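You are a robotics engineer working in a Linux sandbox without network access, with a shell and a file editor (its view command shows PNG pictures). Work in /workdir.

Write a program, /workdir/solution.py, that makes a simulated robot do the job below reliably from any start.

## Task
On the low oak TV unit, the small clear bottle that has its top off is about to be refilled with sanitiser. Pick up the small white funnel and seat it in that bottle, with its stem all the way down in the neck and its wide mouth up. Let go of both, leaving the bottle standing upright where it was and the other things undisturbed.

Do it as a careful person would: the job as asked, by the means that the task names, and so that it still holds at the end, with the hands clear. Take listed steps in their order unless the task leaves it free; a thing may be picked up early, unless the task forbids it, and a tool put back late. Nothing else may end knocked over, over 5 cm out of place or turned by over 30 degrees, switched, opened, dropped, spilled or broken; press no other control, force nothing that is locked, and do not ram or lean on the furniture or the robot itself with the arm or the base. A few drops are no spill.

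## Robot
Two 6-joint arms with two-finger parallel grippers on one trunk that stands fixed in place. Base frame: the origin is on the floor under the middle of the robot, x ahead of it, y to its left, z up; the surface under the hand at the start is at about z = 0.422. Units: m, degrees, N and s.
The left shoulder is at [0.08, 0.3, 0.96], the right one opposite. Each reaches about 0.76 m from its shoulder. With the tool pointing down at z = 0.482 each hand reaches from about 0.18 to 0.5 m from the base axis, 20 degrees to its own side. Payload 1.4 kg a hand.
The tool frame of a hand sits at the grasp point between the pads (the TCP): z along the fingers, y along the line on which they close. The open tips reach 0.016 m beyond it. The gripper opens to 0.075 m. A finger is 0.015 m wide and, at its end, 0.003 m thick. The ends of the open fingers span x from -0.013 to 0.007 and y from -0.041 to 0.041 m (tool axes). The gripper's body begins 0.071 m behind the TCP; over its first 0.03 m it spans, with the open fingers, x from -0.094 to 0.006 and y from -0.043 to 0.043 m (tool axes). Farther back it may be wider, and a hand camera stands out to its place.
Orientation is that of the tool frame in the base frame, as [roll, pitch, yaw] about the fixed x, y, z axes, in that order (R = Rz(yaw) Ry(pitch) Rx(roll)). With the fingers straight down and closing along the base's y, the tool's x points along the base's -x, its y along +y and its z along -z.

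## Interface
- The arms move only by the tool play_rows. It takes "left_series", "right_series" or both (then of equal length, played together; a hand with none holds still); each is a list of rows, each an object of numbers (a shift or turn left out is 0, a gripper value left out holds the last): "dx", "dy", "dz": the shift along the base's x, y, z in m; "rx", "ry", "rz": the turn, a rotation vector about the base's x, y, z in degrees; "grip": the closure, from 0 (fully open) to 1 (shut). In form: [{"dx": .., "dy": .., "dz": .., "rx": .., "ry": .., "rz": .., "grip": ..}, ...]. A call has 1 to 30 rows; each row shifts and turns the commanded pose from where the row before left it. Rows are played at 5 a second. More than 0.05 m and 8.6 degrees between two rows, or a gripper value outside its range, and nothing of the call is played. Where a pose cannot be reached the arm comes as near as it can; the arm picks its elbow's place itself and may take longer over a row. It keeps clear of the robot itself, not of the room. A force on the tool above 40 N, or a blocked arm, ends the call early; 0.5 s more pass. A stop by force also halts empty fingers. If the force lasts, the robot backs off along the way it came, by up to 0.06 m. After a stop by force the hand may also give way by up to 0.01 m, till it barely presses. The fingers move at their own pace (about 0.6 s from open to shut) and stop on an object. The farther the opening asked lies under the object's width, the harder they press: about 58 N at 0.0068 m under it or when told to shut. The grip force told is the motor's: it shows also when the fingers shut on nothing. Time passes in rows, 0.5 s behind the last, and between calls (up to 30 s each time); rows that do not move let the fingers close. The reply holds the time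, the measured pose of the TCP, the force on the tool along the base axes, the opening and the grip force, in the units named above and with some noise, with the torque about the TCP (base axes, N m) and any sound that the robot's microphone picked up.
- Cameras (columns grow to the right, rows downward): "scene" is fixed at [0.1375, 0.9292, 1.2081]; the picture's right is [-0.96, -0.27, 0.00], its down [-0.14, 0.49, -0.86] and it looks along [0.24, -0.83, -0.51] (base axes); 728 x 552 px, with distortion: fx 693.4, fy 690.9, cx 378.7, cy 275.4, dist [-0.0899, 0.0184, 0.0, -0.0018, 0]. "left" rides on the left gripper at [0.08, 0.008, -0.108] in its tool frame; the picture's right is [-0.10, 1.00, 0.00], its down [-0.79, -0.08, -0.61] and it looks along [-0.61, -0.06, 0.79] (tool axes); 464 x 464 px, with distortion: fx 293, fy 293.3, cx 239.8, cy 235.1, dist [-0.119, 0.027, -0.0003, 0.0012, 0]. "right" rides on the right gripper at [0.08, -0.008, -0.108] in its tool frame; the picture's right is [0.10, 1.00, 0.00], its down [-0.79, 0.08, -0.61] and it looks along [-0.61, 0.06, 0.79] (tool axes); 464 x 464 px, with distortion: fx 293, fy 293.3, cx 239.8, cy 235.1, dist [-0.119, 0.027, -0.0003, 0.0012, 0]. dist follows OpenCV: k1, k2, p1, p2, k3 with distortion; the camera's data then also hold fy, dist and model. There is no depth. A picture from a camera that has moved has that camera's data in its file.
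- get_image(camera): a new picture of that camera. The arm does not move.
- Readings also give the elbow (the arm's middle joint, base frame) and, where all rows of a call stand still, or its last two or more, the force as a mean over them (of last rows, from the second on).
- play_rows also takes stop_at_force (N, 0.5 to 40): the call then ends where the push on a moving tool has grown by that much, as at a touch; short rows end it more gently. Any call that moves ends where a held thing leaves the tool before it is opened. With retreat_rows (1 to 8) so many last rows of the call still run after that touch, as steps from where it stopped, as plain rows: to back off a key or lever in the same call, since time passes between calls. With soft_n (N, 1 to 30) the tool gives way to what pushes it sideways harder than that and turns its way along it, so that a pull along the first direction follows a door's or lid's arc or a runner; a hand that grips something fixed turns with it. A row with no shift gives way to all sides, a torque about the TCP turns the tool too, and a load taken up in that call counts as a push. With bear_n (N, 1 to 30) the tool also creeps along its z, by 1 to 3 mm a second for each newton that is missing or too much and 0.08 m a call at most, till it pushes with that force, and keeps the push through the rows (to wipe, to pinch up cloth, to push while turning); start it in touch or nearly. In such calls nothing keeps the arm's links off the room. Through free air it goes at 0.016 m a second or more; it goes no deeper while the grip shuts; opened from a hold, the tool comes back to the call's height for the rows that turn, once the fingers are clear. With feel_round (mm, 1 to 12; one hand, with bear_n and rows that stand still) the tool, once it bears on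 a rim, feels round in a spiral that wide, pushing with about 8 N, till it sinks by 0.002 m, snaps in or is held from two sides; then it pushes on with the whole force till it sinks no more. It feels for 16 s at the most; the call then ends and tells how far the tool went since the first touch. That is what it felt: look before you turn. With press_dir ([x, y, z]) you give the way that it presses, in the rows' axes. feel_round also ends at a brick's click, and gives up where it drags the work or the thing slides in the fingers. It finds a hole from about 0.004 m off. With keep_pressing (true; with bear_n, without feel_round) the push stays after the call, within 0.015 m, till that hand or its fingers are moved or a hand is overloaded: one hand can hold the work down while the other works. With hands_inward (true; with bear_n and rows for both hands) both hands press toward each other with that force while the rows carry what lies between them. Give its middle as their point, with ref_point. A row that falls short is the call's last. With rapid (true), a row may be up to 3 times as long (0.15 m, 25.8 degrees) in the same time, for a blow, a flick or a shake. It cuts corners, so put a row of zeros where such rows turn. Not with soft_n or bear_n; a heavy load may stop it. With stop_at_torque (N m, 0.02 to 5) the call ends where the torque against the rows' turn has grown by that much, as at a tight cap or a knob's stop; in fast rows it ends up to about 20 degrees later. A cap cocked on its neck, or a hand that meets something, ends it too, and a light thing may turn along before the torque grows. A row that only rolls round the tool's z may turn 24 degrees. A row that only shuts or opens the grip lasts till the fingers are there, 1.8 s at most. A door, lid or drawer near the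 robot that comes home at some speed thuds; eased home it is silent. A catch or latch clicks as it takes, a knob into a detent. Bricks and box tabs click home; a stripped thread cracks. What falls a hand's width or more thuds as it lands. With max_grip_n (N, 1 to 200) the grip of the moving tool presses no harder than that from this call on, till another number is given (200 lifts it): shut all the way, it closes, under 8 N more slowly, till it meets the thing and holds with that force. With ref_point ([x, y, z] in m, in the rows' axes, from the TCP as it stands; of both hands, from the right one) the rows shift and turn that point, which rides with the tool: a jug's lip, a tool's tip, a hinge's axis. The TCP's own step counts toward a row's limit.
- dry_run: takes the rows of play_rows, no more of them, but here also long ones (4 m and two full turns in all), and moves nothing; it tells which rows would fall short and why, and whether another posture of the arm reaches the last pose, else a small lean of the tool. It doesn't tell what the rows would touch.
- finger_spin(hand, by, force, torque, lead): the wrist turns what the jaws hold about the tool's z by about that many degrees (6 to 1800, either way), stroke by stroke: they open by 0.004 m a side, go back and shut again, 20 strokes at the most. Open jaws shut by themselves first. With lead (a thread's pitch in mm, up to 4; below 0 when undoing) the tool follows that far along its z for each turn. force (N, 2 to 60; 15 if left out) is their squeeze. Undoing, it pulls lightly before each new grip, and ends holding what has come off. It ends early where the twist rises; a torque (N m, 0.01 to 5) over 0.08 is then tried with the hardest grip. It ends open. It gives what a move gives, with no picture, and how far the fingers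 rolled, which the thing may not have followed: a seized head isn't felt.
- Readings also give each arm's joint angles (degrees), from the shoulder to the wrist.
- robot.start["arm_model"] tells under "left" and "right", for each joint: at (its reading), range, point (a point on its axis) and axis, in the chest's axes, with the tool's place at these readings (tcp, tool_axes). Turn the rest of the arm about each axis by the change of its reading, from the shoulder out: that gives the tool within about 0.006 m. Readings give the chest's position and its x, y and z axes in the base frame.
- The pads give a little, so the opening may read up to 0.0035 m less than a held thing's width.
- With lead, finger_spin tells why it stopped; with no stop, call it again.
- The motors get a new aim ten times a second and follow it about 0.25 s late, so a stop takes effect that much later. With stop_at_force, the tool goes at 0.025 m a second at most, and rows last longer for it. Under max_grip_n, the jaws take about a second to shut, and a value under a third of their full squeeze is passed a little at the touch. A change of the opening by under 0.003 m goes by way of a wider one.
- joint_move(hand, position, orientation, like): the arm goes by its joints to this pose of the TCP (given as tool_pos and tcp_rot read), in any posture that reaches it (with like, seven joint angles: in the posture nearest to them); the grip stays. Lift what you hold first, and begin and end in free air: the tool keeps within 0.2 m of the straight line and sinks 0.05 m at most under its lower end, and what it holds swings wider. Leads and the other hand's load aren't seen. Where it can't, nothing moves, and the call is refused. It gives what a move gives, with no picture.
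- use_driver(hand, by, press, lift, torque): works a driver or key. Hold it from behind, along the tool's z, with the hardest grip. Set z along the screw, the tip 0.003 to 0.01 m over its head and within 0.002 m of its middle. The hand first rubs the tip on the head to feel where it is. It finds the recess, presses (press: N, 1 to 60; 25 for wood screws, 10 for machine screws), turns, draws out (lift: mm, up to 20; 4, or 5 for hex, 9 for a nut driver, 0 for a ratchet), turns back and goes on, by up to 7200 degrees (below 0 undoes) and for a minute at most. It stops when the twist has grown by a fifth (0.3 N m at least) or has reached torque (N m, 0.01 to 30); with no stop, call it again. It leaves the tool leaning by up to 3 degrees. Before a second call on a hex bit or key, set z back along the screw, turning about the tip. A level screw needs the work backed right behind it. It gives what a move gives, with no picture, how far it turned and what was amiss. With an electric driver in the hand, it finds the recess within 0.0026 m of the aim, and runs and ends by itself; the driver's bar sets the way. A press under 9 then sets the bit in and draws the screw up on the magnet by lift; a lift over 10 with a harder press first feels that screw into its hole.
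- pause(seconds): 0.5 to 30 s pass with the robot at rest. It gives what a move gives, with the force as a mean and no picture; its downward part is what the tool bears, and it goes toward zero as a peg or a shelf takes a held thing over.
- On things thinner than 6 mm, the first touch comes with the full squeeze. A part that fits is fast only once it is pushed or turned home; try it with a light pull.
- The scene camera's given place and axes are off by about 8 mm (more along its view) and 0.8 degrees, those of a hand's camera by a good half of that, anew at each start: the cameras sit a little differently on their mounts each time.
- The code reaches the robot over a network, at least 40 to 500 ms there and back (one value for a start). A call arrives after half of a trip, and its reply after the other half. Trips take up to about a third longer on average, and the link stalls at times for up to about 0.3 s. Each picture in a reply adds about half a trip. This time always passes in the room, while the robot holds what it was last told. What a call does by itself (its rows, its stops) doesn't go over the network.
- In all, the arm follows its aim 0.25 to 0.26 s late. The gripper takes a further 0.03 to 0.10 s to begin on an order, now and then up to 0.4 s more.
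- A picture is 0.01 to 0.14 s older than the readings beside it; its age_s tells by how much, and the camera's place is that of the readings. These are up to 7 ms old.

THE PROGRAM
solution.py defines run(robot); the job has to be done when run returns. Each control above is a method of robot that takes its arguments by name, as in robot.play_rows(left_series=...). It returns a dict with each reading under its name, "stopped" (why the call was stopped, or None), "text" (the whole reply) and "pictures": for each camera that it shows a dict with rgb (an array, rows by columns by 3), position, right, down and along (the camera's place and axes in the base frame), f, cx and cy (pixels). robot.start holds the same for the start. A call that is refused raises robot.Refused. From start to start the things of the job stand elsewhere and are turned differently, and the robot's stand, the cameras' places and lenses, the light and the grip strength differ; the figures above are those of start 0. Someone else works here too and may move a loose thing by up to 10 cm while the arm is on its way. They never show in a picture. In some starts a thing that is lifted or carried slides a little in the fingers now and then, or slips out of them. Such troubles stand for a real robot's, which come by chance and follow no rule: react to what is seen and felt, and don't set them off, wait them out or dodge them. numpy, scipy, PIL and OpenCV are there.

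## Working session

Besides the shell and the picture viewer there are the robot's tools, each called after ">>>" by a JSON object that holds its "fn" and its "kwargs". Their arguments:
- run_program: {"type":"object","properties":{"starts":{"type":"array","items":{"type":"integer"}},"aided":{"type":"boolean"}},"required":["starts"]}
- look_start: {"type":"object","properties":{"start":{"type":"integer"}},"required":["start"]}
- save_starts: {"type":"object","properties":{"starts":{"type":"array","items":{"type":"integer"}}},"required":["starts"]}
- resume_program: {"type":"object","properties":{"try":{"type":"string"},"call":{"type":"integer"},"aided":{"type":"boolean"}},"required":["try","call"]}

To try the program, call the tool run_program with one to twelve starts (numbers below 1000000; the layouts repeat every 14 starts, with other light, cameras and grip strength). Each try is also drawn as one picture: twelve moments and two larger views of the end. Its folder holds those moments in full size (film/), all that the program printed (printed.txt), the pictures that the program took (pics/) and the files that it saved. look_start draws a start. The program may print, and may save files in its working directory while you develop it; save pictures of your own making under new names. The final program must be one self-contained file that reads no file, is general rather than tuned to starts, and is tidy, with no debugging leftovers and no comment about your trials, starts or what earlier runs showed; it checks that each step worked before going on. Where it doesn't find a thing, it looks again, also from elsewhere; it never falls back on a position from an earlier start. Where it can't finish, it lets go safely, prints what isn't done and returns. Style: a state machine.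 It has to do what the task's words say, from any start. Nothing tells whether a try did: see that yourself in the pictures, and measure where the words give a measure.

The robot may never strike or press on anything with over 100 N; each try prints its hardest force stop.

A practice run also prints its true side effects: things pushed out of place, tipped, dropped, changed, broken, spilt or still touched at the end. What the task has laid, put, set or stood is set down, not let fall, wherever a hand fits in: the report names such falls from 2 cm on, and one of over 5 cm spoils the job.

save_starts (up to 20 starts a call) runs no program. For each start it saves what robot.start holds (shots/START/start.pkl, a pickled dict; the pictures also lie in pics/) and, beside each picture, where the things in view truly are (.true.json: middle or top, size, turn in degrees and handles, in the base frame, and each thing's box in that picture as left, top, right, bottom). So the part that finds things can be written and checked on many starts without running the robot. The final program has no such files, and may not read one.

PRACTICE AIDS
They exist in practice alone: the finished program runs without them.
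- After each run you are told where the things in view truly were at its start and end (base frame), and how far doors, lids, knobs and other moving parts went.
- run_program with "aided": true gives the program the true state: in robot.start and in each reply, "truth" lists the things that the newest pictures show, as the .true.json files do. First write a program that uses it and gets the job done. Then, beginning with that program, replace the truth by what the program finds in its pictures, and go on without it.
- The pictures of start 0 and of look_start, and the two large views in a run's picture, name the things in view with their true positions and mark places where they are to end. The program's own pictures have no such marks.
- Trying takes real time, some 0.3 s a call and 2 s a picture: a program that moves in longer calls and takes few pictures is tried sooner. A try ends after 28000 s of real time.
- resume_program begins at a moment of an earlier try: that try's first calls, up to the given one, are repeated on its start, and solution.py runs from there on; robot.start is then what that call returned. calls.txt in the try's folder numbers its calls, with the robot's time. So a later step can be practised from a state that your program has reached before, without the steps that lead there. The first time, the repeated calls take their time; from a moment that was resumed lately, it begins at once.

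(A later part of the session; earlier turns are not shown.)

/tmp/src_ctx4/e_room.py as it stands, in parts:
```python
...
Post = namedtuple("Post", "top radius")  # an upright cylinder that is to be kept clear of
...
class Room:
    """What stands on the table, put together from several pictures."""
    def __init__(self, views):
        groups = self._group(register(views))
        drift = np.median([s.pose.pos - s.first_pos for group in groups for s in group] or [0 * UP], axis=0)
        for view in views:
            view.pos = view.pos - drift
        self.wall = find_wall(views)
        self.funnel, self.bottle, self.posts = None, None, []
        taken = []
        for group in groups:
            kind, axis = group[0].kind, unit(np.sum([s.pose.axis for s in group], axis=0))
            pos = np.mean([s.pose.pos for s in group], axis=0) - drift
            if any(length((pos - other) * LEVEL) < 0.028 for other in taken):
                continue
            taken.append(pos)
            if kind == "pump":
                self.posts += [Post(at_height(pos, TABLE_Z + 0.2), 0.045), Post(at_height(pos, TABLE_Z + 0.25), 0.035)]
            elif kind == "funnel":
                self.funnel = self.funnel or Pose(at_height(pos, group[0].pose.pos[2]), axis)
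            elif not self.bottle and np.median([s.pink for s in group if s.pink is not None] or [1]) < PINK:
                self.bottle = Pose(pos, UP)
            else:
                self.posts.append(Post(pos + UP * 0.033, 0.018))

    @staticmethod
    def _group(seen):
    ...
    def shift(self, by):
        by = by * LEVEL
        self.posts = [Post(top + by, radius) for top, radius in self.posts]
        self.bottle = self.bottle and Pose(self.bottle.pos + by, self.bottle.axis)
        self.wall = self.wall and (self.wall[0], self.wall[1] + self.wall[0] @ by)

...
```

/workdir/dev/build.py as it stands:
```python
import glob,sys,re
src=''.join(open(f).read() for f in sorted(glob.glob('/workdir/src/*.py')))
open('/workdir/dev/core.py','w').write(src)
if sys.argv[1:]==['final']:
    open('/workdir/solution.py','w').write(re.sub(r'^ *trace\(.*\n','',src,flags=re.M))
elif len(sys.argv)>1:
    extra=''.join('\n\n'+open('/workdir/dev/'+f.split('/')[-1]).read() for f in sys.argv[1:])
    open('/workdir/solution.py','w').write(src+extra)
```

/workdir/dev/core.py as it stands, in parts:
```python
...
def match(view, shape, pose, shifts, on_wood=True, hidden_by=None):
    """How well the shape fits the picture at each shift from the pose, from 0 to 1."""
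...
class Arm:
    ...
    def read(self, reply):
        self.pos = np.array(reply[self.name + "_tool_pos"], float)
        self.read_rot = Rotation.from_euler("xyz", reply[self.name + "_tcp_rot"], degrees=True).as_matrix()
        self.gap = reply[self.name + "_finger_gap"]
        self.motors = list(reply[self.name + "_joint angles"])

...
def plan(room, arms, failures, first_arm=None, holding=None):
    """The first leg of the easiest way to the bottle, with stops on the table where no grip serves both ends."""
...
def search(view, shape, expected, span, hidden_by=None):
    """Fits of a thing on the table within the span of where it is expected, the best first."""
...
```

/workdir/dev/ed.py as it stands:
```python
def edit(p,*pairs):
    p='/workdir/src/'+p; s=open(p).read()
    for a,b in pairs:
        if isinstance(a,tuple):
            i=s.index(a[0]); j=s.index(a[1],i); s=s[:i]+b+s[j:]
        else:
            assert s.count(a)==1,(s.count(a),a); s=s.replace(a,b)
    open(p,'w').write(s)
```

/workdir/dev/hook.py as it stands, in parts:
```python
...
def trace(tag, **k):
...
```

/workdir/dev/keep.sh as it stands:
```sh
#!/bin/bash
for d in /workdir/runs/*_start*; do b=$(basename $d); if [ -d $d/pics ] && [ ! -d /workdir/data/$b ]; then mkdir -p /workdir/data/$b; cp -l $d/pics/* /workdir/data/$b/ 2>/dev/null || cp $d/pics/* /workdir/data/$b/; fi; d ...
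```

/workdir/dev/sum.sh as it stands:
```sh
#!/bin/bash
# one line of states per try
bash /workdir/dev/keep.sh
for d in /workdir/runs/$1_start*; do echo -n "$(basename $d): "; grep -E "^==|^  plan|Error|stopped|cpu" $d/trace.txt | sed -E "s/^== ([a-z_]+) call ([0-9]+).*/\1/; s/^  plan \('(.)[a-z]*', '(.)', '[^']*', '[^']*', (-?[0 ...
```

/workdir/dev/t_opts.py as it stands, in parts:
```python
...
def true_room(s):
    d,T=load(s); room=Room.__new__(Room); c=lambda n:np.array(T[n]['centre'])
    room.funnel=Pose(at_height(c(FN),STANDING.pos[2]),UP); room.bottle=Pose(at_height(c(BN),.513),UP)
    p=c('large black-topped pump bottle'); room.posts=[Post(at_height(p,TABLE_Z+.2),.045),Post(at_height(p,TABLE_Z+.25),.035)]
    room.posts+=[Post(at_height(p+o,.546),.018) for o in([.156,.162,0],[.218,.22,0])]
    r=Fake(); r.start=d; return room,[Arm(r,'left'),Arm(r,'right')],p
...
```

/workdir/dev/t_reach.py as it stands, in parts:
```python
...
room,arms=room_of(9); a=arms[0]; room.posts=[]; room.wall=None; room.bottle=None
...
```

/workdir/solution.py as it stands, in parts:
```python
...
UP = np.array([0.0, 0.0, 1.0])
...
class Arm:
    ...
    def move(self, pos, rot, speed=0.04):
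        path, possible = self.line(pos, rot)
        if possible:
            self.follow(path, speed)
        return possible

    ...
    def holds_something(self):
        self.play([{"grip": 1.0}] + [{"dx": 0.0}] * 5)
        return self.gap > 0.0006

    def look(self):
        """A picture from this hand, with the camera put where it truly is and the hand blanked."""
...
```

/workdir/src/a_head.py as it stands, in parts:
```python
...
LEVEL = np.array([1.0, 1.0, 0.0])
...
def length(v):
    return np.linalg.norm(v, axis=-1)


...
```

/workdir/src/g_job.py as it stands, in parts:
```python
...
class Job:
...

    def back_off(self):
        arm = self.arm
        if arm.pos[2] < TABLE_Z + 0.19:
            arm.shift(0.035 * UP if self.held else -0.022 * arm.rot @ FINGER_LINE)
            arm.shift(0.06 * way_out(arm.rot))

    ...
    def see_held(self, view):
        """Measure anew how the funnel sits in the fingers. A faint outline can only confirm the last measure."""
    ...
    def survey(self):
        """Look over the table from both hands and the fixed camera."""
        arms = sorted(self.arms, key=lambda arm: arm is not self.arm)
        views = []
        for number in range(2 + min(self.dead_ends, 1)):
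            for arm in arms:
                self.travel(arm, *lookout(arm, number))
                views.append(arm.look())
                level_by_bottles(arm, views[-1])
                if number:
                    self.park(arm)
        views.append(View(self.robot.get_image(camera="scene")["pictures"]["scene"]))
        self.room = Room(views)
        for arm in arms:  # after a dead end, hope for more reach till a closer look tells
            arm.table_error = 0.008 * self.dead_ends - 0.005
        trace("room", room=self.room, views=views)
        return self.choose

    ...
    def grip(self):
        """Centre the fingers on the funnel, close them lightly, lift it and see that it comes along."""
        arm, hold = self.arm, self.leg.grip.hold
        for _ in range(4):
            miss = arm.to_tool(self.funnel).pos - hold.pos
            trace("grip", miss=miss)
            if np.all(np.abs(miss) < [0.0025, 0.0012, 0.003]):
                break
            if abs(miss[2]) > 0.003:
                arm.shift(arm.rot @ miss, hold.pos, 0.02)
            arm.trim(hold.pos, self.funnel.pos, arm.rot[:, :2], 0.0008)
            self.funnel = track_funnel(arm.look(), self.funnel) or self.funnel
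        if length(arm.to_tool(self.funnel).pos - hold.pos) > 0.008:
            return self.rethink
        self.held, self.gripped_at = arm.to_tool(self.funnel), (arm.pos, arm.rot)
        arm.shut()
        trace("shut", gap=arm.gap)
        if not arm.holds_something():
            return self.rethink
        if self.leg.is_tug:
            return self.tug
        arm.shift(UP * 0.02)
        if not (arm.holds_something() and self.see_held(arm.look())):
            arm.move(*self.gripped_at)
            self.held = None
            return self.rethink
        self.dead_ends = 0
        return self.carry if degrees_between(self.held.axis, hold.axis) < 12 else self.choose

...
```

>>> {"fn": "run_program", "kwargs": {"starts": [1411,1425,1439,1453,1467,1481,1413,1427,1402,1416], "aided": true}}

```text
start 1411: the program ran to its end; ended at 819 s after 294 calls; force stops 0; side effects: none; picture: runs/037_start1411/film.png
truly, at the start (base frame, m): small funnel middle [0.426, 0.028, 0.445], turned -70.0 degrees; small white-topped spray bottle middle [0.626, -0.129, 0.467], turned -176.0 degrees; large black pump head middle [0.409, -0.158, 0.654], slid to -0.0 (shut 0.0, open 0.014); large black pump top middle [0.405, -0.163, 0.531], turned 165.0 degrees; small pink pump middle [0.565, -0.005, 0.533], slid to -0.0 (shut 0.0, open 0.006); large black-topped pump bottle middle [0.405, -0.163, 0.52], turned 165.0 degrees; pink pump top middle [0.561, -0.001, 0.474], turned -41.0 degrees; pink spray button middle [0.623, 0.057, 0.533], slid to -0.0 (shut 0.0, open 0.005); clear spray cover middle [0.623, 0.057, 0.529], turned -35.0 degrees; pink spray top middle [0.623, 0.057, 0.475], turned -35.0 degrees; small pink-topped lotion bottle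 middle [0.561, -0.001, 0.467], turned -41.0 degrees; small pink-topped spray bottle middle [0.623, 0.057, 0.467], turned -35.0 degrees
truly, at the end (base frame, m): small funnel middle [0.626, -0.129, 0.515], turned -122.0 degrees; small white-topped spray bottle middle [0.626, -0.129, 0.467], turned -176.0 degrees; large black pump head middle [0.409, -0.158, 0.654], slid to -0.0 (shut 0.0, open 0.014); large black pump top middle [0.405, -0.163, 0.531], turned 165.0 degrees; large black-topped pump bottle middle [0.405, -0.163, 0.52], turned 165.0 degrees
truly, parts that move: large black pump head slides from 0 (shut) to 14 (open) mm: -0 at the start, -0 to -0 on the way, -0 at the end; small pink pump slides from 0 (shut) to 6 (open) mm: -0 at the start, -0 to -0 on the way, -0 at the end; pink spray button slides from 0 (shut) to 5 (open) mm: -0 at the start, -0 to -0 on the way, -0 at the end; white spray button slides from 0 (shut) to 5 (open) mm: -0 at the start, -0 to -0 on the way, -0 at the end
Done: the funnel is seated in the bottle.

start 1425: the program ran to its end; ended at 201 s after 87 calls; force stops 0; side effects: none; picture: runs/037_start1425/film.png
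truly, at the start (base frame, m): small funnel middle [0.426, 0.028, 0.445], turned -70.0 degrees; small white-topped spray bottle middle [0.626, -0.129, 0.467], turned -176.0 degrees; large black pump head middle [0.409, -0.158, 0.654], slid to -0.0 (shut 0.0, open 0.014); large black pump top middle [0.405, -0.163, 0.531], turned 165.0 degrees; large black-topped pump bottle middle [0.405, -0.163, 0.52], turned 165.0 degrees; small pink pump middle [0.565, -0.005, 0.533], slid to -0.0 (shut 0.0, open 0.006); pink spray button middle [0.623, 0.057, 0.533], slid to -0.0 (shut 0.0, open 0.005); clear spray cover middle [0.623, 0.057, 0.529], turned -35.0 degrees; pink pump top middle [0.561, -0.001, 0.474], turned -41.0 degrees; pink spray top middle [0.623, 0.057, 0.475], turned -35.0 degrees; small pink-topped lotion bottle middle [0.561, -0.001, 0.467], turned -41.0 degrees; small pink-topped spray bottle middle [0.623, 0.057, 0.467], turned -35.0 degrees
truly, at the end (base frame, m): small funnel middle [0.626, -0.129, 0.515], turned -119.0 degrees; small white-topped spray bottle middle [0.626, -0.129, 0.467], turned -176.0 degrees; large black pump head middle [0.409, -0.158, 0.654], slid to -0.0 (shut 0.0, open 0.014); large black pump top middle [0.405, -0.163, 0.531], turned 165.0 degrees; large black-topped pump bottle middle [0.405, -0.163, 0.52], turned 165.0 degrees
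truly, parts that move: large black pump head slides from 0 (shut) to 14 (open) mm: -0 at the start, -0 to -0 on the way, -0 at the end; small pink pump slides from 0 (shut) to 6 (open) mm: -0 at the start, -0 to -0 on the way, -0 at the end; pink spray button slides from 0 (shut) to 5 (open) mm: -0 at the start, -0 to -0 on the way, -0 at the end; white spray button slides from 0 (shut) to 5 (open) mm: -0 at the start, -0 to -0 on the way, -0 at the end
Done: the funnel is seated in the bottle.

start 1439: the program ran to its end; ended at 191 s after 66 calls; force stops 0; side effects: none; picture: runs/037_start1439/film.png
truly, at the start (base frame, m): small funnel middle [0.426, 0.028, 0.445], turned -70.0 degrees; small white-topped spray bottle middle [0.626, -0.129, 0.467], turned -176.0 degrees; large black pump head middle [0.409, -0.158, 0.654], slid to -0.0 (shut 0.0, open 0.014); large black pump top middle [0.405, -0.163, 0.531], turned 165.0 degrees; large black-topped pump bottle middle [0.405, -0.163, 0.52], turned 165.0 degrees; small pink pump middle [0.565, -0.005, 0.533], slid to -0.0 (shut 0.0, open 0.006); pink spray button middle [0.623, 0.057, 0.533], slid to -0.0 (shut 0.0, open 0.005); clear spray cover middle [0.623, 0.057, 0.529], turned -35.0 degrees; pink pump top middle [0.561, -0.001, 0.474], turned -41.0 degrees; pink spray top middle [0.623, 0.057, 0.475], turned -35.0 degrees; small pink-topped lotion bottle middle [0.561, -0.001, 0.467], turned -41.0 degrees; small pink-topped spray bottle middle [0.623, 0.057, 0.467], turned -35.0 degrees
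truly, at the end (base frame, m): small funnel middle [0.626, -0.129, 0.515], turned -110.0 degrees; small white-topped spray bottle middle [0.626, -0.129, 0.467], turned -176.0 degrees; large black pump head middle [0.409, -0.158, 0.654], slid to -0.0 (shut 0.0, open 0.014); large black pump top middle [0.405, -0.163, 0.531], turned 165.0 degrees; large black-topped pump bottle middle [0.405, -0.163, 0.52], turned 165.0 degrees
truly, parts that move: large black pump head slides from 0 (shut) to 14 (open) mm: -0 at the start, -0 to -0 on the way, -0 at the end; small pink pump slides from 0 (shut) to 6 (open) mm: -0 at the start, -0 to -0 on the way, -0 at the end; pink spray button slides from 0 (shut) to 5 (open) mm: -0 at the start, -0 to -0 on the way, -0 at the end; white spray button slides from 0 (shut) to 5 (open) mm: -0 at the start, -0 to -0 on the way, -0 at the end
Done: the funnel is seated in the bottle.

start 1453: the program ran to its end; ended at 140 s after 63 calls; force stops 0; side effects: none; picture: runs/037_start1453/film.png
truly, at the start (base frame, m): small funnel middle [0.426, 0.028, 0.445], turned -70.0 degrees; small white-topped spray bottle middle [0.626, -0.129, 0.467], turned -176.0 degrees; large black pump head middle [0.409, -0.158, 0.654], slid to -0.0 (shut 0.0, open 0.014); large black pump top middle [0.405, -0.163, 0.531], turned 165.0 degrees; large black-topped pump bottle middle [0.405, -0.163, 0.52], turned 165.0 degrees; small pink pump middle [0.565, -0.005, 0.533], slid to -0.0 (shut 0.0, open 0.006); pink spray button middle [0.623, 0.057, 0.533], slid to -0.0 (shut 0.0, open 0.005); clear spray cover middle [0.623, 0.057, 0.529], turned -35.0 degrees; pink pump top middle [0.561, -0.001, 0.474], turned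 -41.0 degrees; pink spray top middle [0.623, 0.057, 0.475], turned -35.0 degrees; small pink-topped lotion bottle middle [0.561, -0.001, 0.467], turned -41.0 degrees; small pink-topped spray bottle middle [0.623, 0.057, 0.467], turned -35.0 degrees
truly, at the end (base frame, m): small funnel middle [0.626, -0.129, 0.515], turned -127.0 degrees; small white-topped spray bottle middle [0.626, -0.129, 0.467], turned -176.0 degrees; large black pump head middle [0.409, -0.158, 0.654], slid to -0.0 (shut 0.0, open 0.014); large black pump top middle [0.405, -0.163, 0.531], turned 165.0 degrees; large black-topped pump bottle middle [0.405, -0.163, 0.52], turned 165.0 degrees
truly, parts that move: large black pump head slides from 0 (shut) to 14 (open) mm: -0 at the start, -0 to -0 on the way, -0 at the end; small pink pump slides from 0 (shut) to 6 (open) mm: -0 at the start, -0 to -0 on the way, -0 at the end; pink spray button slides from 0 (shut) to 5 (open) mm: -0 at the start, -0 to -0 on the way, -0 at the end; white spray button slides from 0 (shut) to 5 (open) mm: -0 at the start, -0 to -0 on the way, -0 at the end
Done: the funnel is seated in the bottle.

start 1467: the program ran to its end; ended at 215 s after 110 calls; force stops 0; side effects: none; picture: runs/037_start1467/film.png
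truly, at the start (base frame, m): small funnel middle [0.426, 0.028, 0.445], turned -70.0 degrees; small white-topped spray bottle middle [0.626, -0.129, 0.467], turned -176.0 degrees; large black pump head middle [0.409, -0.158, 0.654], slid to -0.0 (shut 0.0, open 0.014); large black pump top middle [0.405, -0.163, 0.531], turned 165.0 degrees; large black-topped pump bottle middle [0.405, -0.163, 0.52], turned 165.0 degrees; small pink pump middle [0.565, -0.005, 0.533], slid to -0.0 (shut 0.0, open 0.006); pink pump top middle [0.561, -0.001, 0.474], turned -41.0 degrees; pink spray button middle [0.623, 0.057, 0.533], slid to -0.0 (shut 0.0, open 0.005); clear spray cover middle [0.623, 0.057, 0.529], turned -35.0 degrees; small pink-topped lotion bottle middle [0.561, -0.001, 0.467], turned -41.0 degrees; pink spray top middle [0.623, 0.057, 0.475], turned -35.0 degrees; small pink-topped spray bottle middle [0.623, 0.057, 0.467], turned -35.0 degrees
truly, at the end (base frame, m): small funnel middle [0.626, -0.129, 0.515], turned -121.0 degrees; small white-topped spray bottle middle [0.626, -0.13, 0.467], turned -176.0 degrees; large black pump head middle [0.409, -0.158, 0.654], slid to -0.0 (shut 0.0, open 0.014); large black pump top middle [0.405, -0.163, 0.531], turned 165.0 degrees; large black-topped pump bottle middle [0.405, -0.163, 0.52], turned 165.0 degrees
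truly, parts that move: large black pump head slides from 0 (shut) to 14 (open) mm: -0 at the start, -0 to -0 on the way, -0 at the end; small pink pump slides from 0 (shut) to 6 (open) mm: -0 at the start, -0 to -0 on the way, -0 at the end; pink spray button slides from 0 (shut) to 5 (open) mm: -0 at the start, -0 to -0 on the way, -0 at the end; white spray button slides from 0 (shut) to 5 (open) mm: -0 at the start, -0 to -0 on the way, -0 at the end
Done: the funnel is seated in the bottle.

start 1481: the program ran to its end; ended at 161 s after 77 calls; force stops 0; side effects: none; picture: runs/037_start1481/film.png
truly, at the start (base frame, m): small funnel middle [0.426, 0.028, 0.445], turned -70.0 degrees; small white-topped spray bottle middle [0.626, -0.129, 0.467], turned -176.0 degrees; large black pump head middle [0.409, -0.158, 0.654], slid to -0.0 (shut 0.0, open 0.014); large black pump top middle [0.405, -0.163, 0.531], turned 165.0 degrees; large black-topped pump bottle middle [0.405, -0.163, 0.52], turned 165.0 degrees; small pink pump middle [0.565, -0.005, 0.533], slid to -0.0 (shut 0.0, open 0.006); pink pump top middle [0.561, -0.001, 0.474], turned -41.0 degrees; pink spray button middle [0.623, 0.057, 0.533], slid to -0.0 (shut 0.0, open 0.005); clear spray cover middle [0.623, 0.057, 0.529], turned -35.0 degrees; pink spray top middle [0.623, 0.057, 0.475], turned -35.0 degrees; small pink-topped lotion bottle middle [0.561, -0.001, 0.467], turned -41.0 degrees; small pink-topped spray bottle middle [0.623, 0.057, 0.467], turned -35.0 degrees
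truly, at the end (base frame, m): small funnel middle [0.626, -0.129, 0.515], turned -128.0 degrees; small white-topped spray bottle middle [0.626, -0.129, 0.467], turned -176.0 degrees; large black pump head middle [0.409, -0.158, 0.654], slid to -0.0 (shut 0.0, open 0.014); large black pump top middle [0.405, -0.163, 0.531], turned 165.0 degrees; large black-topped pump bottle middle [0.405, -0.163, 0.52], turned 165.0 degrees
truly, parts that move: large black pump head slides from 0 (shut) to 14 (open) mm: -0 at the start, -0 to -0 on the way, -0 at the end; small pink pump slides from 0 (shut) to 6 (open) mm: -0 at the start, -0 to -0 on the way, -0 at the end; pink spray button slides from 0 (shut) to 5 (open) mm: -0 at the start, -0 to -0 on the way, -0 at the end; white spray button slides from 0 (shut) to 5 (open) mm: -0 at the start, -0 to -0 on the way, -0 at the end
Done: the funnel is seated in the bottle.

start 1413: the program ran to its end; ended at 155 s after 70 calls; force stops 0; side effects: none; picture: runs/037_start1413/film.png
truly, at the start (base frame, m): small funnel middle [0.504, 0.022, 0.445], turned 142.0 degrees; small white-topped spray bottle middle [0.639, -0.097, 0.467], turned -24.0 degrees; large black pump head middle [0.444, -0.193, 0.654], slid to -0.0 (shut 0.0, open 0.014); large black pump top middle [0.441, -0.199, 0.531], turned 165.0 degrees; large black-topped pump bottle middle [0.441, -0.199, 0.52], turned 165.0 degrees; small pink pump middle [0.6, -0.04, 0.533], slid to -0.0 (shut 0.0, open 0.006); pink pump top middle [0.596, -0.037, 0.474], turned -41.0 degrees; pink spray button middle [0.658, 0.022, 0.533], slid to -0.0 (shut 0.0, open 0.005); clear spray cover middle [0.658, 0.022, 0.529], turned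 -35.0 degrees; small pink-topped lotion bottle middle [0.596, -0.037, 0.467], turned -41.0 degrees; pink spray top middle [0.658, 0.022, 0.475], turned -35.0 degrees; small pink-topped spray bottle middle [0.658, 0.022, 0.467], turned -35.0 degrees
truly, at the end (base frame, m): small funnel middle [0.639, -0.097, 0.515], turned 110.0 degrees; small white-topped spray bottle middle [0.639, -0.097, 0.467], turned -25.0 degrees; large black pump head middle [0.444, -0.193, 0.654], slid to -0.0 (shut 0.0, open 0.014); large black pump top middle [0.441, -0.199, 0.531], turned 165.0 degrees; large black-topped pump bottle middle [0.441, -0.199, 0.52], turned 165.0 degrees
truly, parts that move: large black pump head slides from 0 (shut) to 14 (open) mm: -0 at the start, -0 to -0 on the way, -0 at the end; small pink pump slides from 0 (shut) to 6 (open) mm: -0 at the start, -0 to -0 on the way, -0 at the end; pink spray button slides from 0 (shut) to 5 (open) mm: -0 at the start, -0 to -0 on the way, -0 at the end; white spray button slides from 0 (shut) to 5 (open) mm: -0 at the start, -0 to -0 on the way, -0 at the end
Done: the funnel is seated in the bottle.

start 1427: the program ran to its end; ended at 149 s after 73 calls; force stops 0; side effects: none; picture: runs/037_start1427/film.png
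truly, at the start (base frame, m): small funnel middle [0.504, 0.022, 0.445], turned 142.0 degrees; small white-topped spray bottle middle [0.639, -0.097, 0.467], turned -24.0 degrees; large black pump head middle [0.444, -0.193, 0.654], slid to -0.0 (shut 0.0, open 0.014); large black pump top middle [0.441, -0.199, 0.531], turned 165.0 degrees; large black-topped pump bottle middle [0.441, -0.199, 0.52], turned 165.0 degrees; small pink pump middle [0.6, -0.04, 0.533], slid to -0.0 (shut 0.0, open 0.006); pink pump top middle [0.596, -0.037, 0.474], turned -41.0 degrees; small pink-topped lotion bottle middle [0.596, -0.037, 0.467], turned -41.0 degrees; small pink-topped spray bottle middle [0.658, 0.022, 0.467], turned -35.0 degrees
truly, at the end (base frame, m): small funnel middle [0.639, -0.097, 0.515], turned 109.0 degrees; small white-topped spray bottle middle [0.639, -0.097, 0.467], turned -24.0 degrees; large black pump head middle [0.444, -0.193, 0.654], slid to -0.0 (shut 0.0, open 0.014); large black pump top middle [0.441, -0.199, 0.531], turned 165.0 degrees; large black-topped pump bottle middle [0.441, -0.199, 0.52], turned 165.0 degrees
truly, parts that move: large black pump head slides from 0 (shut) to 14 (open) mm: -0 at the start, -0 to -0 on the way, -0 at the end; small pink pump slides from 0 (shut) to 6 (open) mm: -0 at the start, -0 to -0 on the way, -0 at the end; pink spray button slides from 0 (shut) to 5 (open) mm: -0 at the start, -0 to -0 on the way, -0 at the end; white spray button slides from 0 (shut) to 5 (open) mm: -0 at the start, -0 to -0 on the way, -0 at the end
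Done: the funnel is seated in the bottle.

start 1402: the program ran to its end; ended at 296 s after 112 calls; force stops 0; side effects: none; picture: runs/037_start1402/film.png
truly, at the start (base frame, m): small funnel middle [0.53, 0.112, 0.445], turned 147.0 degrees; small white-topped spray bottle middle [0.621, -0.085, 0.467], turned 98.0 degrees; large black pump head middle [0.409, -0.158, 0.654], slid to -0.0 (shut 0.0, open 0.014); large black pump top middle [0.405, -0.163, 0.531], turned 165.0 degrees; large black-topped pump bottle middle [0.405, -0.163, 0.52], turned 165.0 degrees; small pink pump middle [0.565, -0.005, 0.533], slid to -0.0 (shut 0.0, open 0.006); pink spray button middle [0.623, 0.057, 0.533], slid to -0.0 (shut 0.0, open 0.005); clear spray cover middle [0.623, 0.057, 0.529], turned -35.0 degrees; pink pump top middle [0.561, -0.001, 0.474], turned -41.0 degrees; pink spray top middle [0.623, 0.057, 0.475], turned -35.0 degrees; small pink-topped lotion bottle middle [0.561, -0.001, 0.467], turned -41.0 degrees; small pink-topped spray bottle middle [0.623, 0.057, 0.467], turned -35.0 degrees
truly, at the end (base frame, m): small funnel middle [0.621, -0.085, 0.515], turned 116.0 degrees; small white-topped spray bottle middle [0.621, -0.085, 0.467], turned 98.0 degrees; large black pump head middle [0.409, -0.158, 0.654], slid to -0.0 (shut 0.0, open 0.014); large black pump top middle [0.405, -0.163, 0.531], turned 165.0 degrees; large black-topped pump bottle middle [0.405, -0.163, 0.52], turned 165.0 degrees
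truly, parts that move: large black pump head slides from 0 (shut) to 14 (open) mm: -0 at the start, -0 to -0 on the way, -0 at the end; small pink pump slides from 0 (shut) to 6 (open) mm: -0 at the start, -0 to -0 on the way, -0 at the end; pink spray button slides from 0 (shut) to 5 (open) mm: -0 at the start, -0 to -0 on the way, -0 at the end; white spray button slides from 0 (shut) to 5 (open) mm: -0 at the start, -0 to -0 on the way, -0 at the end
Done: the funnel is seated in the bottle.

start 1416: the program ran to its end; ended at 276 s after 109 calls; force stops 0; side effects: none; picture: runs/037_start1416/film.png
truly, at the start (base frame, m): small funnel middle [0.53, 0.112, 0.445], turned 147.0 degrees; small white-topped spray bottle middle [0.621, -0.085, 0.467], turned 98.0 degrees; large black pump head middle [0.409, -0.158, 0.654], slid to -0.0 (shut 0.0, open 0.014); large black pump top middle [0.405, -0.163, 0.531], turned 165.0 degrees; large black-topped pump bottle middle [0.405, -0.163, 0.52], turned 165.0 degrees; small pink pump middle [0.565, -0.005, 0.533], slid to -0.0 (shut 0.0, open 0.006); pink pump top middle [0.561, -0.001, 0.474], turned -41.0 degrees; pink spray button middle [0.623, 0.057, 0.533], slid to -0.0 (shut 0.0, open 0.005); clear spray cover middle [0.623, 0.057, 0.529], turned -35.0 degrees; small pink-topped lotion bottle middle [0.561, -0.001, 0.467], turned -41.0 degrees; pink spray top middle [0.623, 0.057, 0.475], turned -35.0 degrees; small pink-topped spray bottle middle [0.623, 0.057, 0.467], turned -35.0 degrees
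truly, at the end (base frame, m): small funnel middle [0.621, -0.085, 0.515], turned 122.0 degrees; small white-topped spray bottle middle [0.621, -0.085, 0.467], turned 98.0 degrees; large black pump head middle [0.409, -0.158, 0.654], slid to -0.0 (shut 0.0, open 0.014); large black pump top middle [0.405, -0.163, 0.531], turned 165.0 degrees; large black-topped pump bottle middle [0.405, -0.163, 0.52], turned 165.0 degrees
truly, parts that move: large black pump head slides from 0 (shut) to 14 (open) mm: -0 at the start, -0 to -0 on the way, -0 at the end; small pink pump slides from 0 (shut) to 6 (open) mm: -0 at the start, -0 to -0 on the way, -0 at the end; pink spray button slides from 0 (shut) to 5 (open) mm: -0 at the start, -0 to -0 on the way, -0 at the end; white spray button slides from 0 (shut) to 5 (open) mm: -0 at the start, -0 to -0 on the way, -0 at the end
Done: the funnel is seated in the bottle.
```

```bash
cd /workdir && bash dev/sum.sh 037
```

```text
037_start1402: survey choose (lA38>469) approach reach (lA38>469) grip carry set_down survey choose (rA46>538) approach reach (rA42>538) grip carry align enter insert check finish cpu 108 t=289
037_start1411: survey choose (rA46>538) approach reach (rA46>538) recover survey choose (lA-24>469) approach reach (lA-24>469) grip   stopped why py", line 572, in play     raise Stopped(reply["stopped"] or "out of reach") <run_path>.Stopped: stopped in row 5 (left hand): the held thing left the tool; the commanded pose is now the measured one rethink recover choose (lA-23>469) carry recover survey choose (rE29>444) approach reach (rE6>444) grip choose (rE-1>538) carry   stopped why y", line 572, in play     raise Stopped(reply["stopped"] or "out of reach") <run_path>.Stopped: stopped in row 8 (right hand):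 the held thing left the tool; the commanded pose is now the measured one rethink recover survey choose (rC-128>444) approach survey choose (rC-128>444) approach reach (rC-128>444) grip carry set_down survey choose (lA90>444) approach reach (lA90>444) grip carry set_down survey choose (rB18>538) approach reach (rB28>538) grip carry align enter insert check finish cpu 347 t=813
037_start1413: survey choose (rB18>538) approach reach (rA42>538) grip carry align enter insert check finish cpu 49 t=148
037_start1416: survey choose (lA38>469) approach reach (lA38>469) grip carry set_down survey choose (rA42>538) approach reach (rA42>538) grip carry align enter insert check finish cpu 103 t=269
037_start1425: survey choose (rA46>538) approach reach (rA46>538) grip carry align enter withdraw enter insert check finish cpu 65 t=194
037_start1427: survey choose (rA42>538) approach reach (rA42>538) grip carry align enter insert check finish cpu 48 t=143
037_start1439: survey choose (rA48>538) approach reach (rA46>538) grip carry align enter insert check finish cpu 100 t=184
037_start1453: survey choose (rA46>538) approach reach (rA46>538) grip carry align enter insert check finish cpu 59 t=127
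037_start1467: survey choose (rA46>538) approach reach (rA46>538) grip carry align enter withdraw enter withdraw enter insert check finish cpu 71 t=202
037_start1481: survey choose (rA46>538) approach reach (rA46>538) grip carry align enter insert check finish cpu 53 t=154
```

```bash
cd /workdir && sed -n 1,120p runs/037_start1411/trace.txt | grep -v "follow move" | cut -c1-230
```

```text
== survey call 0 t=0 left [375.4 122.7 743.1] gap 75.2 held None
  room F [425.3 30.7 469.5][0.0 0.0] B [620.2 -131.6 513.0][0.0 0.0] ['[623.2 58.8 546.0]', '[559.9 1.8 546.0]', '[403.4 -153.3 622.0]', '[403.4 -153.3 672.0]'] (-44, np.float64(0.588))  TF[426, 28, 445] t0 TB[626, -129] t0
== choose call 13 t=24 left [310.7 329.2 800.0] gap 75.2 held None
  cost total 8.6 rest 0.0
  plan ('right', 'A', '[-3.2 0.0 2.6]', '[-71.9 0.0 -69.5]', 46, '[620.2 -131.6 538.5][0.0 0.0]')
== approach call 14 t=56 right [282.9 -299.5 800.2] gap 75.0 held None
  #16 find_near F 0.92 [427.7 31.7 465.0][-1.9 -2.4] d[2.4 1.1 -4.5]  TF[426, 28, 445] t0 TB[626, -129] t0
== reach call 16 t=62 right [389.7 15.9 546.4] gap 75.0 held None
  cost total 8.2 rest 0.0
  plan ('right', 'A', '[-3.2 0.0 2.6]', '[-71.9 0.0 -69.5]', 46, '[620.0 -134.0 538.5][0.0 0.0]')
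  #20 track F 0.94 [424.4 29.0 462.2][0.1 -0.1] d[-0.5 0.8 -0.9]  TF[426, 28, 445] t0 TB[626, -129] t0
  #22 track F 0.18 [428.2 18.8 467.5][1.4 -3.7] d[3.6 -10.0 5.2]  TF[486, 20, 435] t67 TB[626, -129] t0
== recover call 22 t=70 right [401.4 18.9 506.3] gap 61.4 held None
== survey call 26 t=79 right [370.7 3.8 581.1] gap 75.2 held None
  room F [471.2 24.5 444.2]<yaw 158 tilt 67> B [625.5 -141.4 513.0][0.0 0.0] ['[630.5 54.7 546.0]', '[567.9 -5.7 546.0]', '[403.0 -168.6 622.0]', '[403.0 -168.6 672.0]', '[660.6 75.2 546.0]'] (-46, np.float64(0.592))  TF[486, 20, 
== choose call 37 t=101 right [281.8 -299.0 802.4] gap 75.2 held None
  cost total 20.9 rest 17.3
  plan ('left', 'A', '[-1.4 0.0 8.4]', '[40.7 0.0 -91.4]', -24, '[457.0 34.7 469.5][0.0 0.0]')
== approach call 38 t=132 left [311.2 329.0 801.6] gap 75.2 held None
  #40 find_near F 0.87 [466.2 23.7 442.1]<yaw 159 tilt 71> d[-5.0 -0.8 -2.1]  TF[486, 20, 435] t67 TB[626, -129] t0
== reach call 40 t=138 left [434.5 40.4 527.1] gap 75.2 held None
  cost total 19.4 rest 16.2
  plan ('left', 'A', '[-1.4 0.0 8.4]', '[40.7 0.0 -91.4]', -24, '[447.3 35.7 469.5][0.0 0.0]')
  #44 track F 0.90 [461.3 25.3 439.7]<yaw 160 tilt 68> d[-0.3 -0.2 -0.4]  TF[486, 20, 435] t67 TB[626, -129] t0
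  #46 track F 0.85 [461.4 25.3 438.8]<yaw 160 tilt 71> d[0.9 -0.3 -0.5]  TF[486, 20, 435] t67 TB[626, -129] t0
  #48 track F 0.91 [461.6 25.4 437.6]<yaw 156 tilt 62> d[3.2 -1.0 0.4]  TF[486, 20, 435] t67 TB[626, -129] t0
  #50 track F 0.95 [463.5 27.1 439.8]<yaw 158 tilt 66> d[0.2 2.5 0.3]  TF[486, 20, 435] t67 TB[626, -129] t0
== grip call 50 t=160 left [455.3 27.3 443.8] gap 61.1 held None
  grip miss [-1.4 3.2 -0.2]
  #52 track F 0.95 [463.8 27.1 440.2]<yaw 158 tilt 68> d[0.2 0.0 0.2]  TF[486, 20, 435] t67 TB[626, -129] t0
  grip miss [-1.2 0.3 -0.4]
  shut gap 0.0466
  stopped why py", line 572, in play
    raise Stopped(reply["stopped"] or "out of reach")
<run_path>.Stopped: stopped in row 5 (left hand): the held thing left the tool; the commanded pose is now the measured one

== rethink call 57 t=171 left [458.5 29.0 461.5] gap 34.3 held [-2.6 0.3 8.0]<yaw -2 tilt 157>
== recover call 57 t=171 left [458.5 29.0 461.5] gap 34.3 held [-2.6 0.3 8.0]<yaw -2 tilt 157>
== choose call 60 t=178 left [429.3 41.7 543.1] gap 0.3 held [-2.6 0.3 8.0]<yaw -2 tilt 157>
  cost total 17.5 rest 16.2
  plan ('left', 'A', '[-2.6 0.3 8.0]', '[39.1 -1.3 -92.0]', -23, '[472.5 60.0 469.5][0.0 0.0]')
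== carry call 60 t=178 left [429.3 41.7 543.1] gap 0.3 held [-2.6 0.3 8.0]<yaw -2 tilt 157>
  #64 track F 0.25 [449.3 61.2 561.6]<yaw 138 tilt 76> d[-7.7 7.5 9.1]  TF[535, -7, 435] t66 TB[626, -129] t0
== recover call 65 t=204 left [456.0 52.6 561.0] gap 0.3 held [-2.6 0.3 8.0]<yaw -2 tilt 157>
== survey call 70 t=214 left [428.9 45.9 632.4] gap 75.0 held None
  room F [545.6 -38.3 444.2]<yaw -90 tilt 67> B [618.7 -137.8 513.0][0.0 0.0] ['[631.0 52.0 546.0]', '[407.7 -173.1 622.0]', '[407.7 -173.1 672.0]', '[663.5 57.0 546.0]'] (-44, np.float64(0.602))  TF[535, -7, 435] t66 TB[626, -129
== choose call 81 t=236 left [312.8 328.9 799.7] gap 75.0 held None
  cost total 46.7 rest 21.8
  plan ('right', 'E', '[6.4 -17.5 19.7]', '[-23.0 -87.8 -42.0]', 29, '[390.6 -27.0 444.2]<yaw -150 tilt 67>')
== approach call 82 t=268 right [281.6 -300.1 804.9] gap 75.2 held None
  #84 find_near F 0.95 [537.2 -23.3 438.4]<yaw -89 tilt 65> d[-8.5 14.9 -5.7]  TF[535, -7, 435] t66 TB[626, -129] t0
== reach call 84 t=273 right [505.8 -29.3 546.4] gap 75.2 held None
  cost total 50.1 rest 23.4
  plan ('right', 'E', '[-1.6 -17.5 22.2]', '[-4.8 -87.8 -47.7]', 6, '[382.1 -8.1 444.2]<yaw -150 tilt 67>')
  #88 track F 0.94 [534.8 -19.6 438.0]<yaw -89 tilt 67> d[-2.3 -0.3 -0.7]  TF[535, -7, 435] t66 TB[626, -129] t0
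  #90 track F 0.80 [536.2 -22.8 437.9]<yaw -89 tilt 68> d[1.5 -3.1 -0.1]  TF[535, -7, 435] t66 TB[626, -129] t0
  #92 track F 0.77 [536.4 -23.2 438.2]<yaw -89 tilt 67> d[0.2 -0.2 0.4]  TF[535, -7, 435] t66 TB[626, -129] t0
  #94 track F 0.74 [536.7 -23.1 438.4]<yaw -89 tilt 67> d[0.3 -0.0 0.2]  TF[535, -7, 435] t66 TB[626, -129] t0
== grip call 94 t=300 right [514.3 -11.4 456.1] gap 33.2 held None
  grip miss [-1.8 -0.5 2.6]
  shut gap 0.0082
  #101 track F 0.65 [528.0 -27.6 462.2]<yaw -119 tilt 47> d[-4.5 -2.4 5.5]  TF[535, -18, 452] t45 TB[626, -129] t0
== choose call 101 t=312 right [510.9 -12.9 474.9] gap 4.5 held [-2.6 -19.0 17.4]<yaw -88 tilt 149>
  cost total 8.4 rest 0.0
  plan ('right', 'E', '[-2.6 -19.0 17.4]', '[2.1 -51.4 -85.8]', -1, '[610.2 -118.9 538.5][0.0 0.0]')
== carry call 101 t=312 right [510.9 -12.9 474.9] gap 4.5 held [-2.6 -19.0 17.4]<yaw -88 tilt 149>
  stopped why y", line 572, in play
    raise Stopped(reply["stopped"] or "out of reach")
<run_path>.Stopped: stopped in row 8 (right hand): the held thing left the tool; the commanded pose is now the measured one

== rethink call 102 t=320 right [512.6 -12.7 544.5] gap 0.0 held [-2.6 -19.0 17.4]<yaw -88 tilt 149>
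== recover call 102 t=320 right [512.6 -12.7 544.5] gap 0.0 held [-2.6 -19.0 17.4]<yaw -88 tilt 149>
```

View /workdir/runs/037_start1411/film.png

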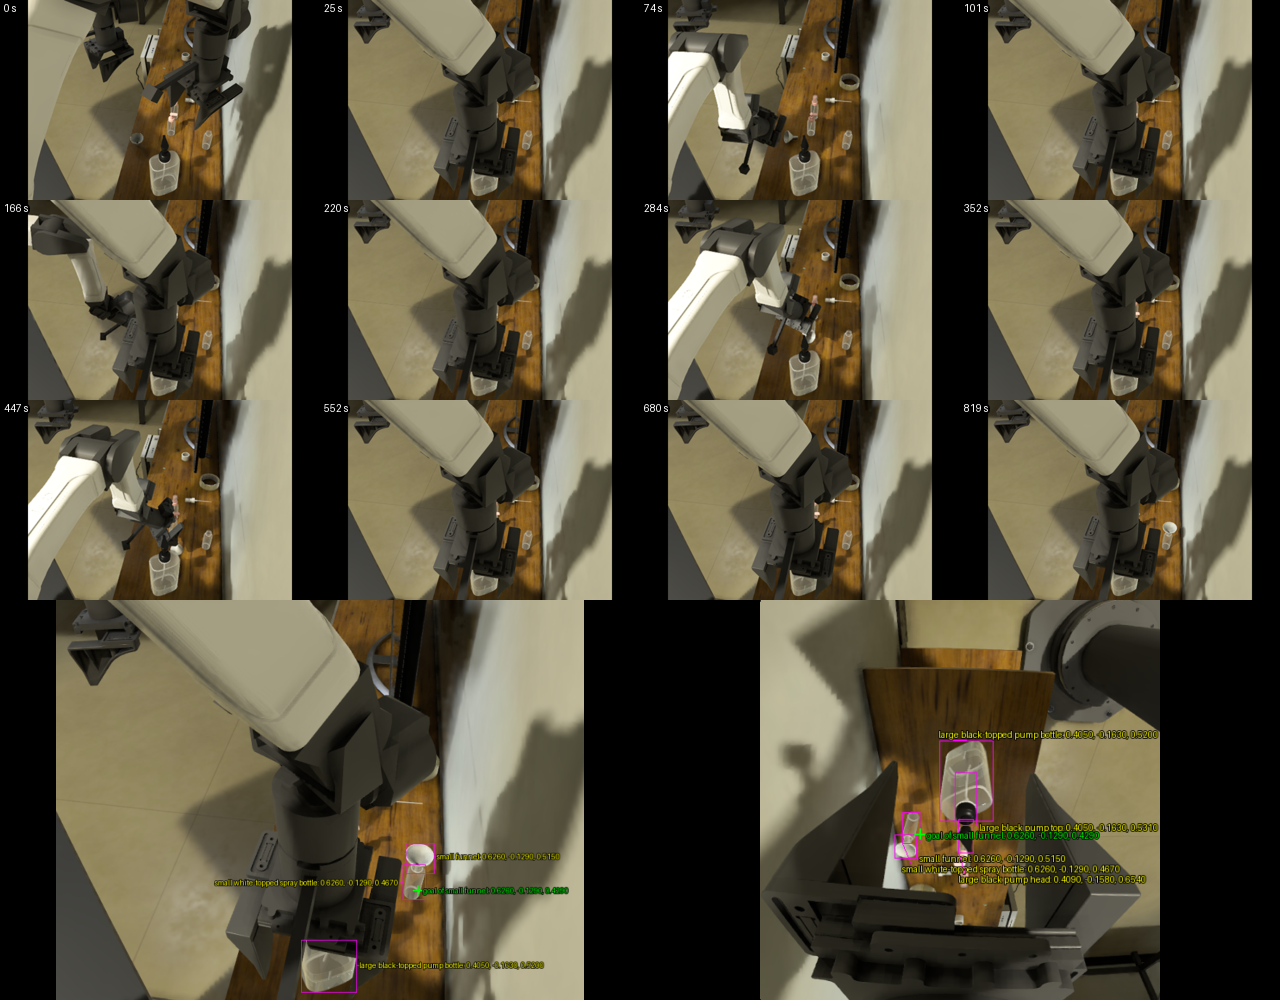

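```bash
cd /workdir/dev && cat > t_slips.py <<'E'
import glob,re,collections,sys
rows=[]
for f in sorted(glob.glob('/workdir/runs/0[1-9]*_start*/trace.txt')):
    run=f.split('/')[3]
    if int(run[:3])<15: continue
    T=open(f).read().split('\n'); plan=None
    for i,l in enumerate(T):
        m=re.match(r"  plan \('(.)\w+', '(.)', '\[(.*?)\]', '\[(.*?)\]', (-?\d+)",l)
        if m: plan=m
        if l.startswith('  shut gap') and plan:
            gap=float(l.split()[-1])*1000; kind=plan.group(2); sl=int(plan.group(5))
            if kind=='A':
                p=[float(x) for x in plan.group(3).split()]; kind+="'" if p[2]>6 else ''
            seq=[];slip=False
            for x in T[i+1:]:
                if 'left the tool' in x: slip=True; seq.append('SLIP')
                if x.startswith('=='):
                    w=x.split(); g=re.search(r'gap ([\d.]+)',x).group(1)
                    if w[1] in('survey','check','finish'): seq.append(w[1]); break
                    seq.append(w[1][:4]+g)
            rows.append((kind,sl,gap,slip,run,seq))
C=collections.defaultdict(lambda:[0,0])
for k,sl,gap,slip,run,seq in rows:
    key=(k,(sl+5)//30*30 if k[0]=='A' else 0); C[key][0]+=1; C[key][1]+=slip
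for k in sorted(C): print(k,C[k])
for k,sl,gap,slip,run,seq in rows:
    if slip or k in 'DEFG' or (k[0]=='A' and sl<10): print(run,k,sl,'%.1f'%gap,' '.join(seq[:7]))
E
python3 t_slips.py
```

```text
('A', 30) [59, 0]
("A'", -30) [6, 1]
("A'", 30) [7, 0]
("A'", 90) [7, 0]
('B', 0) [33, 1]
('C', 0) [3, 0]
('D', 0) [4, 0]
('E', 0) [5, 1]
('F', 0) [2, 1]
('G', 0) [2, 1]
('T', 0) [4, 0]
020_start16 B 18 4.4 carr4.4 SLIP reth0.2 reco0.2 survey
023_start32 F 6 0.8 reth0.8 reco0.8 survey
023_start32 G -174 16.1 SLIP reth8.0 reco8.0 survey
023_start32 E 6 2.6 choo2.6 carr2.6 set_2.6 survey
024_start25 F 6 13.0 SLIP reth0.5 reco0.5 survey
024_start25 G -151 0.1 reth0.1 reco0.1 survey
024_start25 A' -24 46.1 carr46.1 set_46.1 survey
024_start25 A' -24 46.7 carr46.7 set_46.7 survey
024_start25 A' -30 46.5 carr46.5 set_46.5 survey
024_start25 D 6 5.1 carr5.1 set_5.0 survey
024_start27 E 6 8.5 choo4.9 carr4.9 set_4.9 survey
024_start27 A' -30 46.8 carr46.8 set_46.8 survey
024_start27 A' -30 46.5 carr46.5 set_46.5 survey
024_start27 D 29 5.1 carr5.0 set_5.0 survey
026_start65 D 29 5.0 carr4.8 set_4.8 survey
027_start72 E 6 5.1 choo5.1 carr5.1 set_5.1 survey
027_start75 D 29 5.0 carr5.0 set_4.9 survey
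036_start80 E 6 5.5 choo5.5 carr5.5 alig4.8 ente4.8 inse4.8 check
037_start1411 A' -24 46.6 SLIP reth34.3 reco34.3 choo0.3 carr0.3 reco0.3 survey
037_start1411 E 6 8.2 choo4.5 carr4.5 SLIP reth0.0 reco0.0 survey
```

```bash
cd /workdir/dev && cat > t_posts.py <<'E'
from t_opts import *
import re,glob
R={s:true_room(s)[0] for s in range(14)}
n=0;miss=[];ghost=[]
for f in sorted(glob.glob('/workdir/runs/0[1-9]*_start*/trace.txt')):
    run=f.split('/')[3]
    if int(run[:3])<20: continue
    lay=int(run.split('start')[1])%14; k=0
    for l in open(f):
        if not l.startswith('  room F'): continue
        k+=1;n+=1
        P=np.array([[float(x) for x in p.split()] for p in re.findall(r"'\[(.*?)\]'",l)]).reshape(-1,3)/1000
        T=np.array([p.top for p in R[lay].posts])
        for t,nm in zip(T[1:],('pump','lotion','spray')):
            if not len(P) or length((P-t)*LEVEL).min()>.03: miss.append((run,k,nm,l.split('B')[0][9:60]))
        for p in P:
            if length((T-p)*LEVEL).min()>.03: ghost.append((run,k,tuple(((p-T[0])[:2]*100).round().astype(int).tolist())))
print(n,'surveys'); [print(m) for m in miss]; 
import collections; print(collections.Counter(g[2] for g in ghost))
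E
python3 t_posts.py; sed -n 1,60p ../src/e_room.py
```

```text
162 surveys
('027_start74', 1, 'pump', '[593.2 184.0 469.5][0.0 0.0] ')
('037_start1411', 3, 'lotion', '[545.6 -38.3 444.2]<yaw -90 tilt 67> ')
('037_start1411', 4, 'lotion', '[549.8 -90.4 422.0]<yaw 0 tilt 180> ')
Counter({(25, 24): 7, (26, 24): 7, (26, 25): 7, (25, 25): 5, (24, 25): 5, (26, 23): 5, (24, 24): 3, (26, 21): 2, (25, 26): 2, (25, 21): 1, (25, 20): 1, (20, 44): 1, (25, 22): 1, (24, 20): 1, (26, 22): 1, (22, 2): 1})


# ---------------------------------------------------------------- the room

Sighting = namedtuple("Sighting", "kind score pose first_pos pink")
Post = namedtuple("Post", "top radius")  # an upright cylinder that is to be kept clear of

STANCES = [STANDING, UPSIDE_DOWN] + [lying(angle) for angle in np.arange(24) * np.pi / 12]
PINK = 0.033  # a bottle whose top is pinker than this has its cap on


def sightings(view):
    found = {"funnel": scan(view, FUNNEL, STANCES), "bottle": scan(view, BOTTLE, [BOTTLE_STANDING]),
             "pump": scan_pump(view)}
    return [Sighting(kind, score, pose, pose.pos, cap_pinkness(view, pose))
            for kind in found for score, pose in found[kind][:5]]


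def turned_with(view, pos, turns):
    """Where a place that the view shows lies at its height, if the camera is truly turned so."""
    rays = (pos - view.pos) @ np.swapaxes(turns, -1, -2)
    return view.pos + rays * (pos - view.pos)[..., 2:] / rays[..., 2:]


def alike(a, b):
    return a.kind == b.kind and a.pose.axis @ b.pose.axis > 0.85


def register(views):
    """Turn each view till what it shows falls on what the others show, since no camera is quite true."""
    vectors = lattice(*[np.radians(np.arange(-7, 7.1, 0.7))] * 3)
    turns = turn(vectors)
    seen = [sightings(view) for view in views]
    fixes = [np.eye(3)] * len(views)
    for spread in (0.04, 0.025, 0.016, 0.016):
        for i, view in enumerate(views):
            scores = -60 * dot(vectors, vectors) * length(view.pos - np.r_[np.mean(TABLE_AREA, axis=0), TABLE_Z]) ** 2
            for s in seen[i]:
                places = turned_with(view, s.first_pos, turns)
                for others in seen[:i] + seen[i + 1:]:
                    votes = [(o.score - 0.5) * np.exp(-(length(places - o.pose.pos) / spread) ** 2)
                             for o in others if alike(s, o)]
                    scores += (s.score - 0.5) * np.max(votes + [0 * scores], axis=0)
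            fixes[i] = turns[scores.argmax()]
            seen[i] = [s._replace(pose=Pose(turned_with(view, s.first_pos, fixes[i]), s.pose.axis)) for s in seen[i]]
    for view, fix in zip(views, fixes):
        view.axes = fix @ view.axes
    return sum(seen, [])


class Room:
    """What stands on the table, put together from several pictures."""

    def __init__(self, views):
        groups = self._group(register(views))
        drift = np.median([s.pose.pos - s.first_pos for group in groups for s in group] or [0 * UP], axis=0)
        for view in views:
            view.pos = view.pos - drift
        self.wall = find_wall(views)
        self.funnel, self.bottle, self.posts = None, None, []
```

```bash
cd /workdir/dev && python3 - <<'E'
from ed import edit
edit('e_room.py',
 ('''    """What stands on the table, put together from several pictures."""

    def __init__(self, views):
''','''    """What stands on the table, put together from several pictures and the obstacles seen before."""

    def __init__(self, views, known_posts=()):
'''),
 ("""        taken = []
        for group in groups:
""","""        taken = []

        def is_new(pos):
            return all(length((pos - other) * LEVEL) > 0.028 for other in taken)

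        for group in groups:
"""),
 ("""            if any(length((pos - other) * LEVEL) < 0.028 for other in taken):
""","""            if not is_new(pos):
"""),
 ("""                self.posts.append(Post(pos + UP * 0.033, 0.018))
""","""                self.posts.append(Post(pos + UP * 0.033, 0.018))
        self.posts += [post for post in known_posts if is_new(post.top)]
"""))
edit('g_job.py',
 ("""        self.room = Room(views)
""","""        self.room = Room(views, self.room.posts if self.room and self.dead_ends < 2 else [])
"""),
 ("""        arm.shift(UP * 0.02)
        if not (arm.holds_something() and self.see_held(arm.look())):
            arm.move(*self.gripped_at)
""","""        if not self.lift():
            arm.move(*self.gripped_at)
"""),
 ("""    def back_off(self):
""",'''    def lift(self):
        """Raise the gripped funnel a little. Tells whether it came along."""
        try:
            self.arm.shift(UP * 0.02)
        except Stopped:
            return False
        return self.arm.holds_something() and bool(self.see_held(self.arm.look()))

    def back_off(self):
'''))
E
cd /workdir && python3 dev/build.py final && python3 dev/lint.py; wc -l solution.py; cp solution.py dev/old/final_v3.py; grep -n "trace\|_tb\|open(" solution.py | head
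```

```text
lines 1541 False False False
unused ['_', '__init__']
undefined set()
1541 solution.py
```

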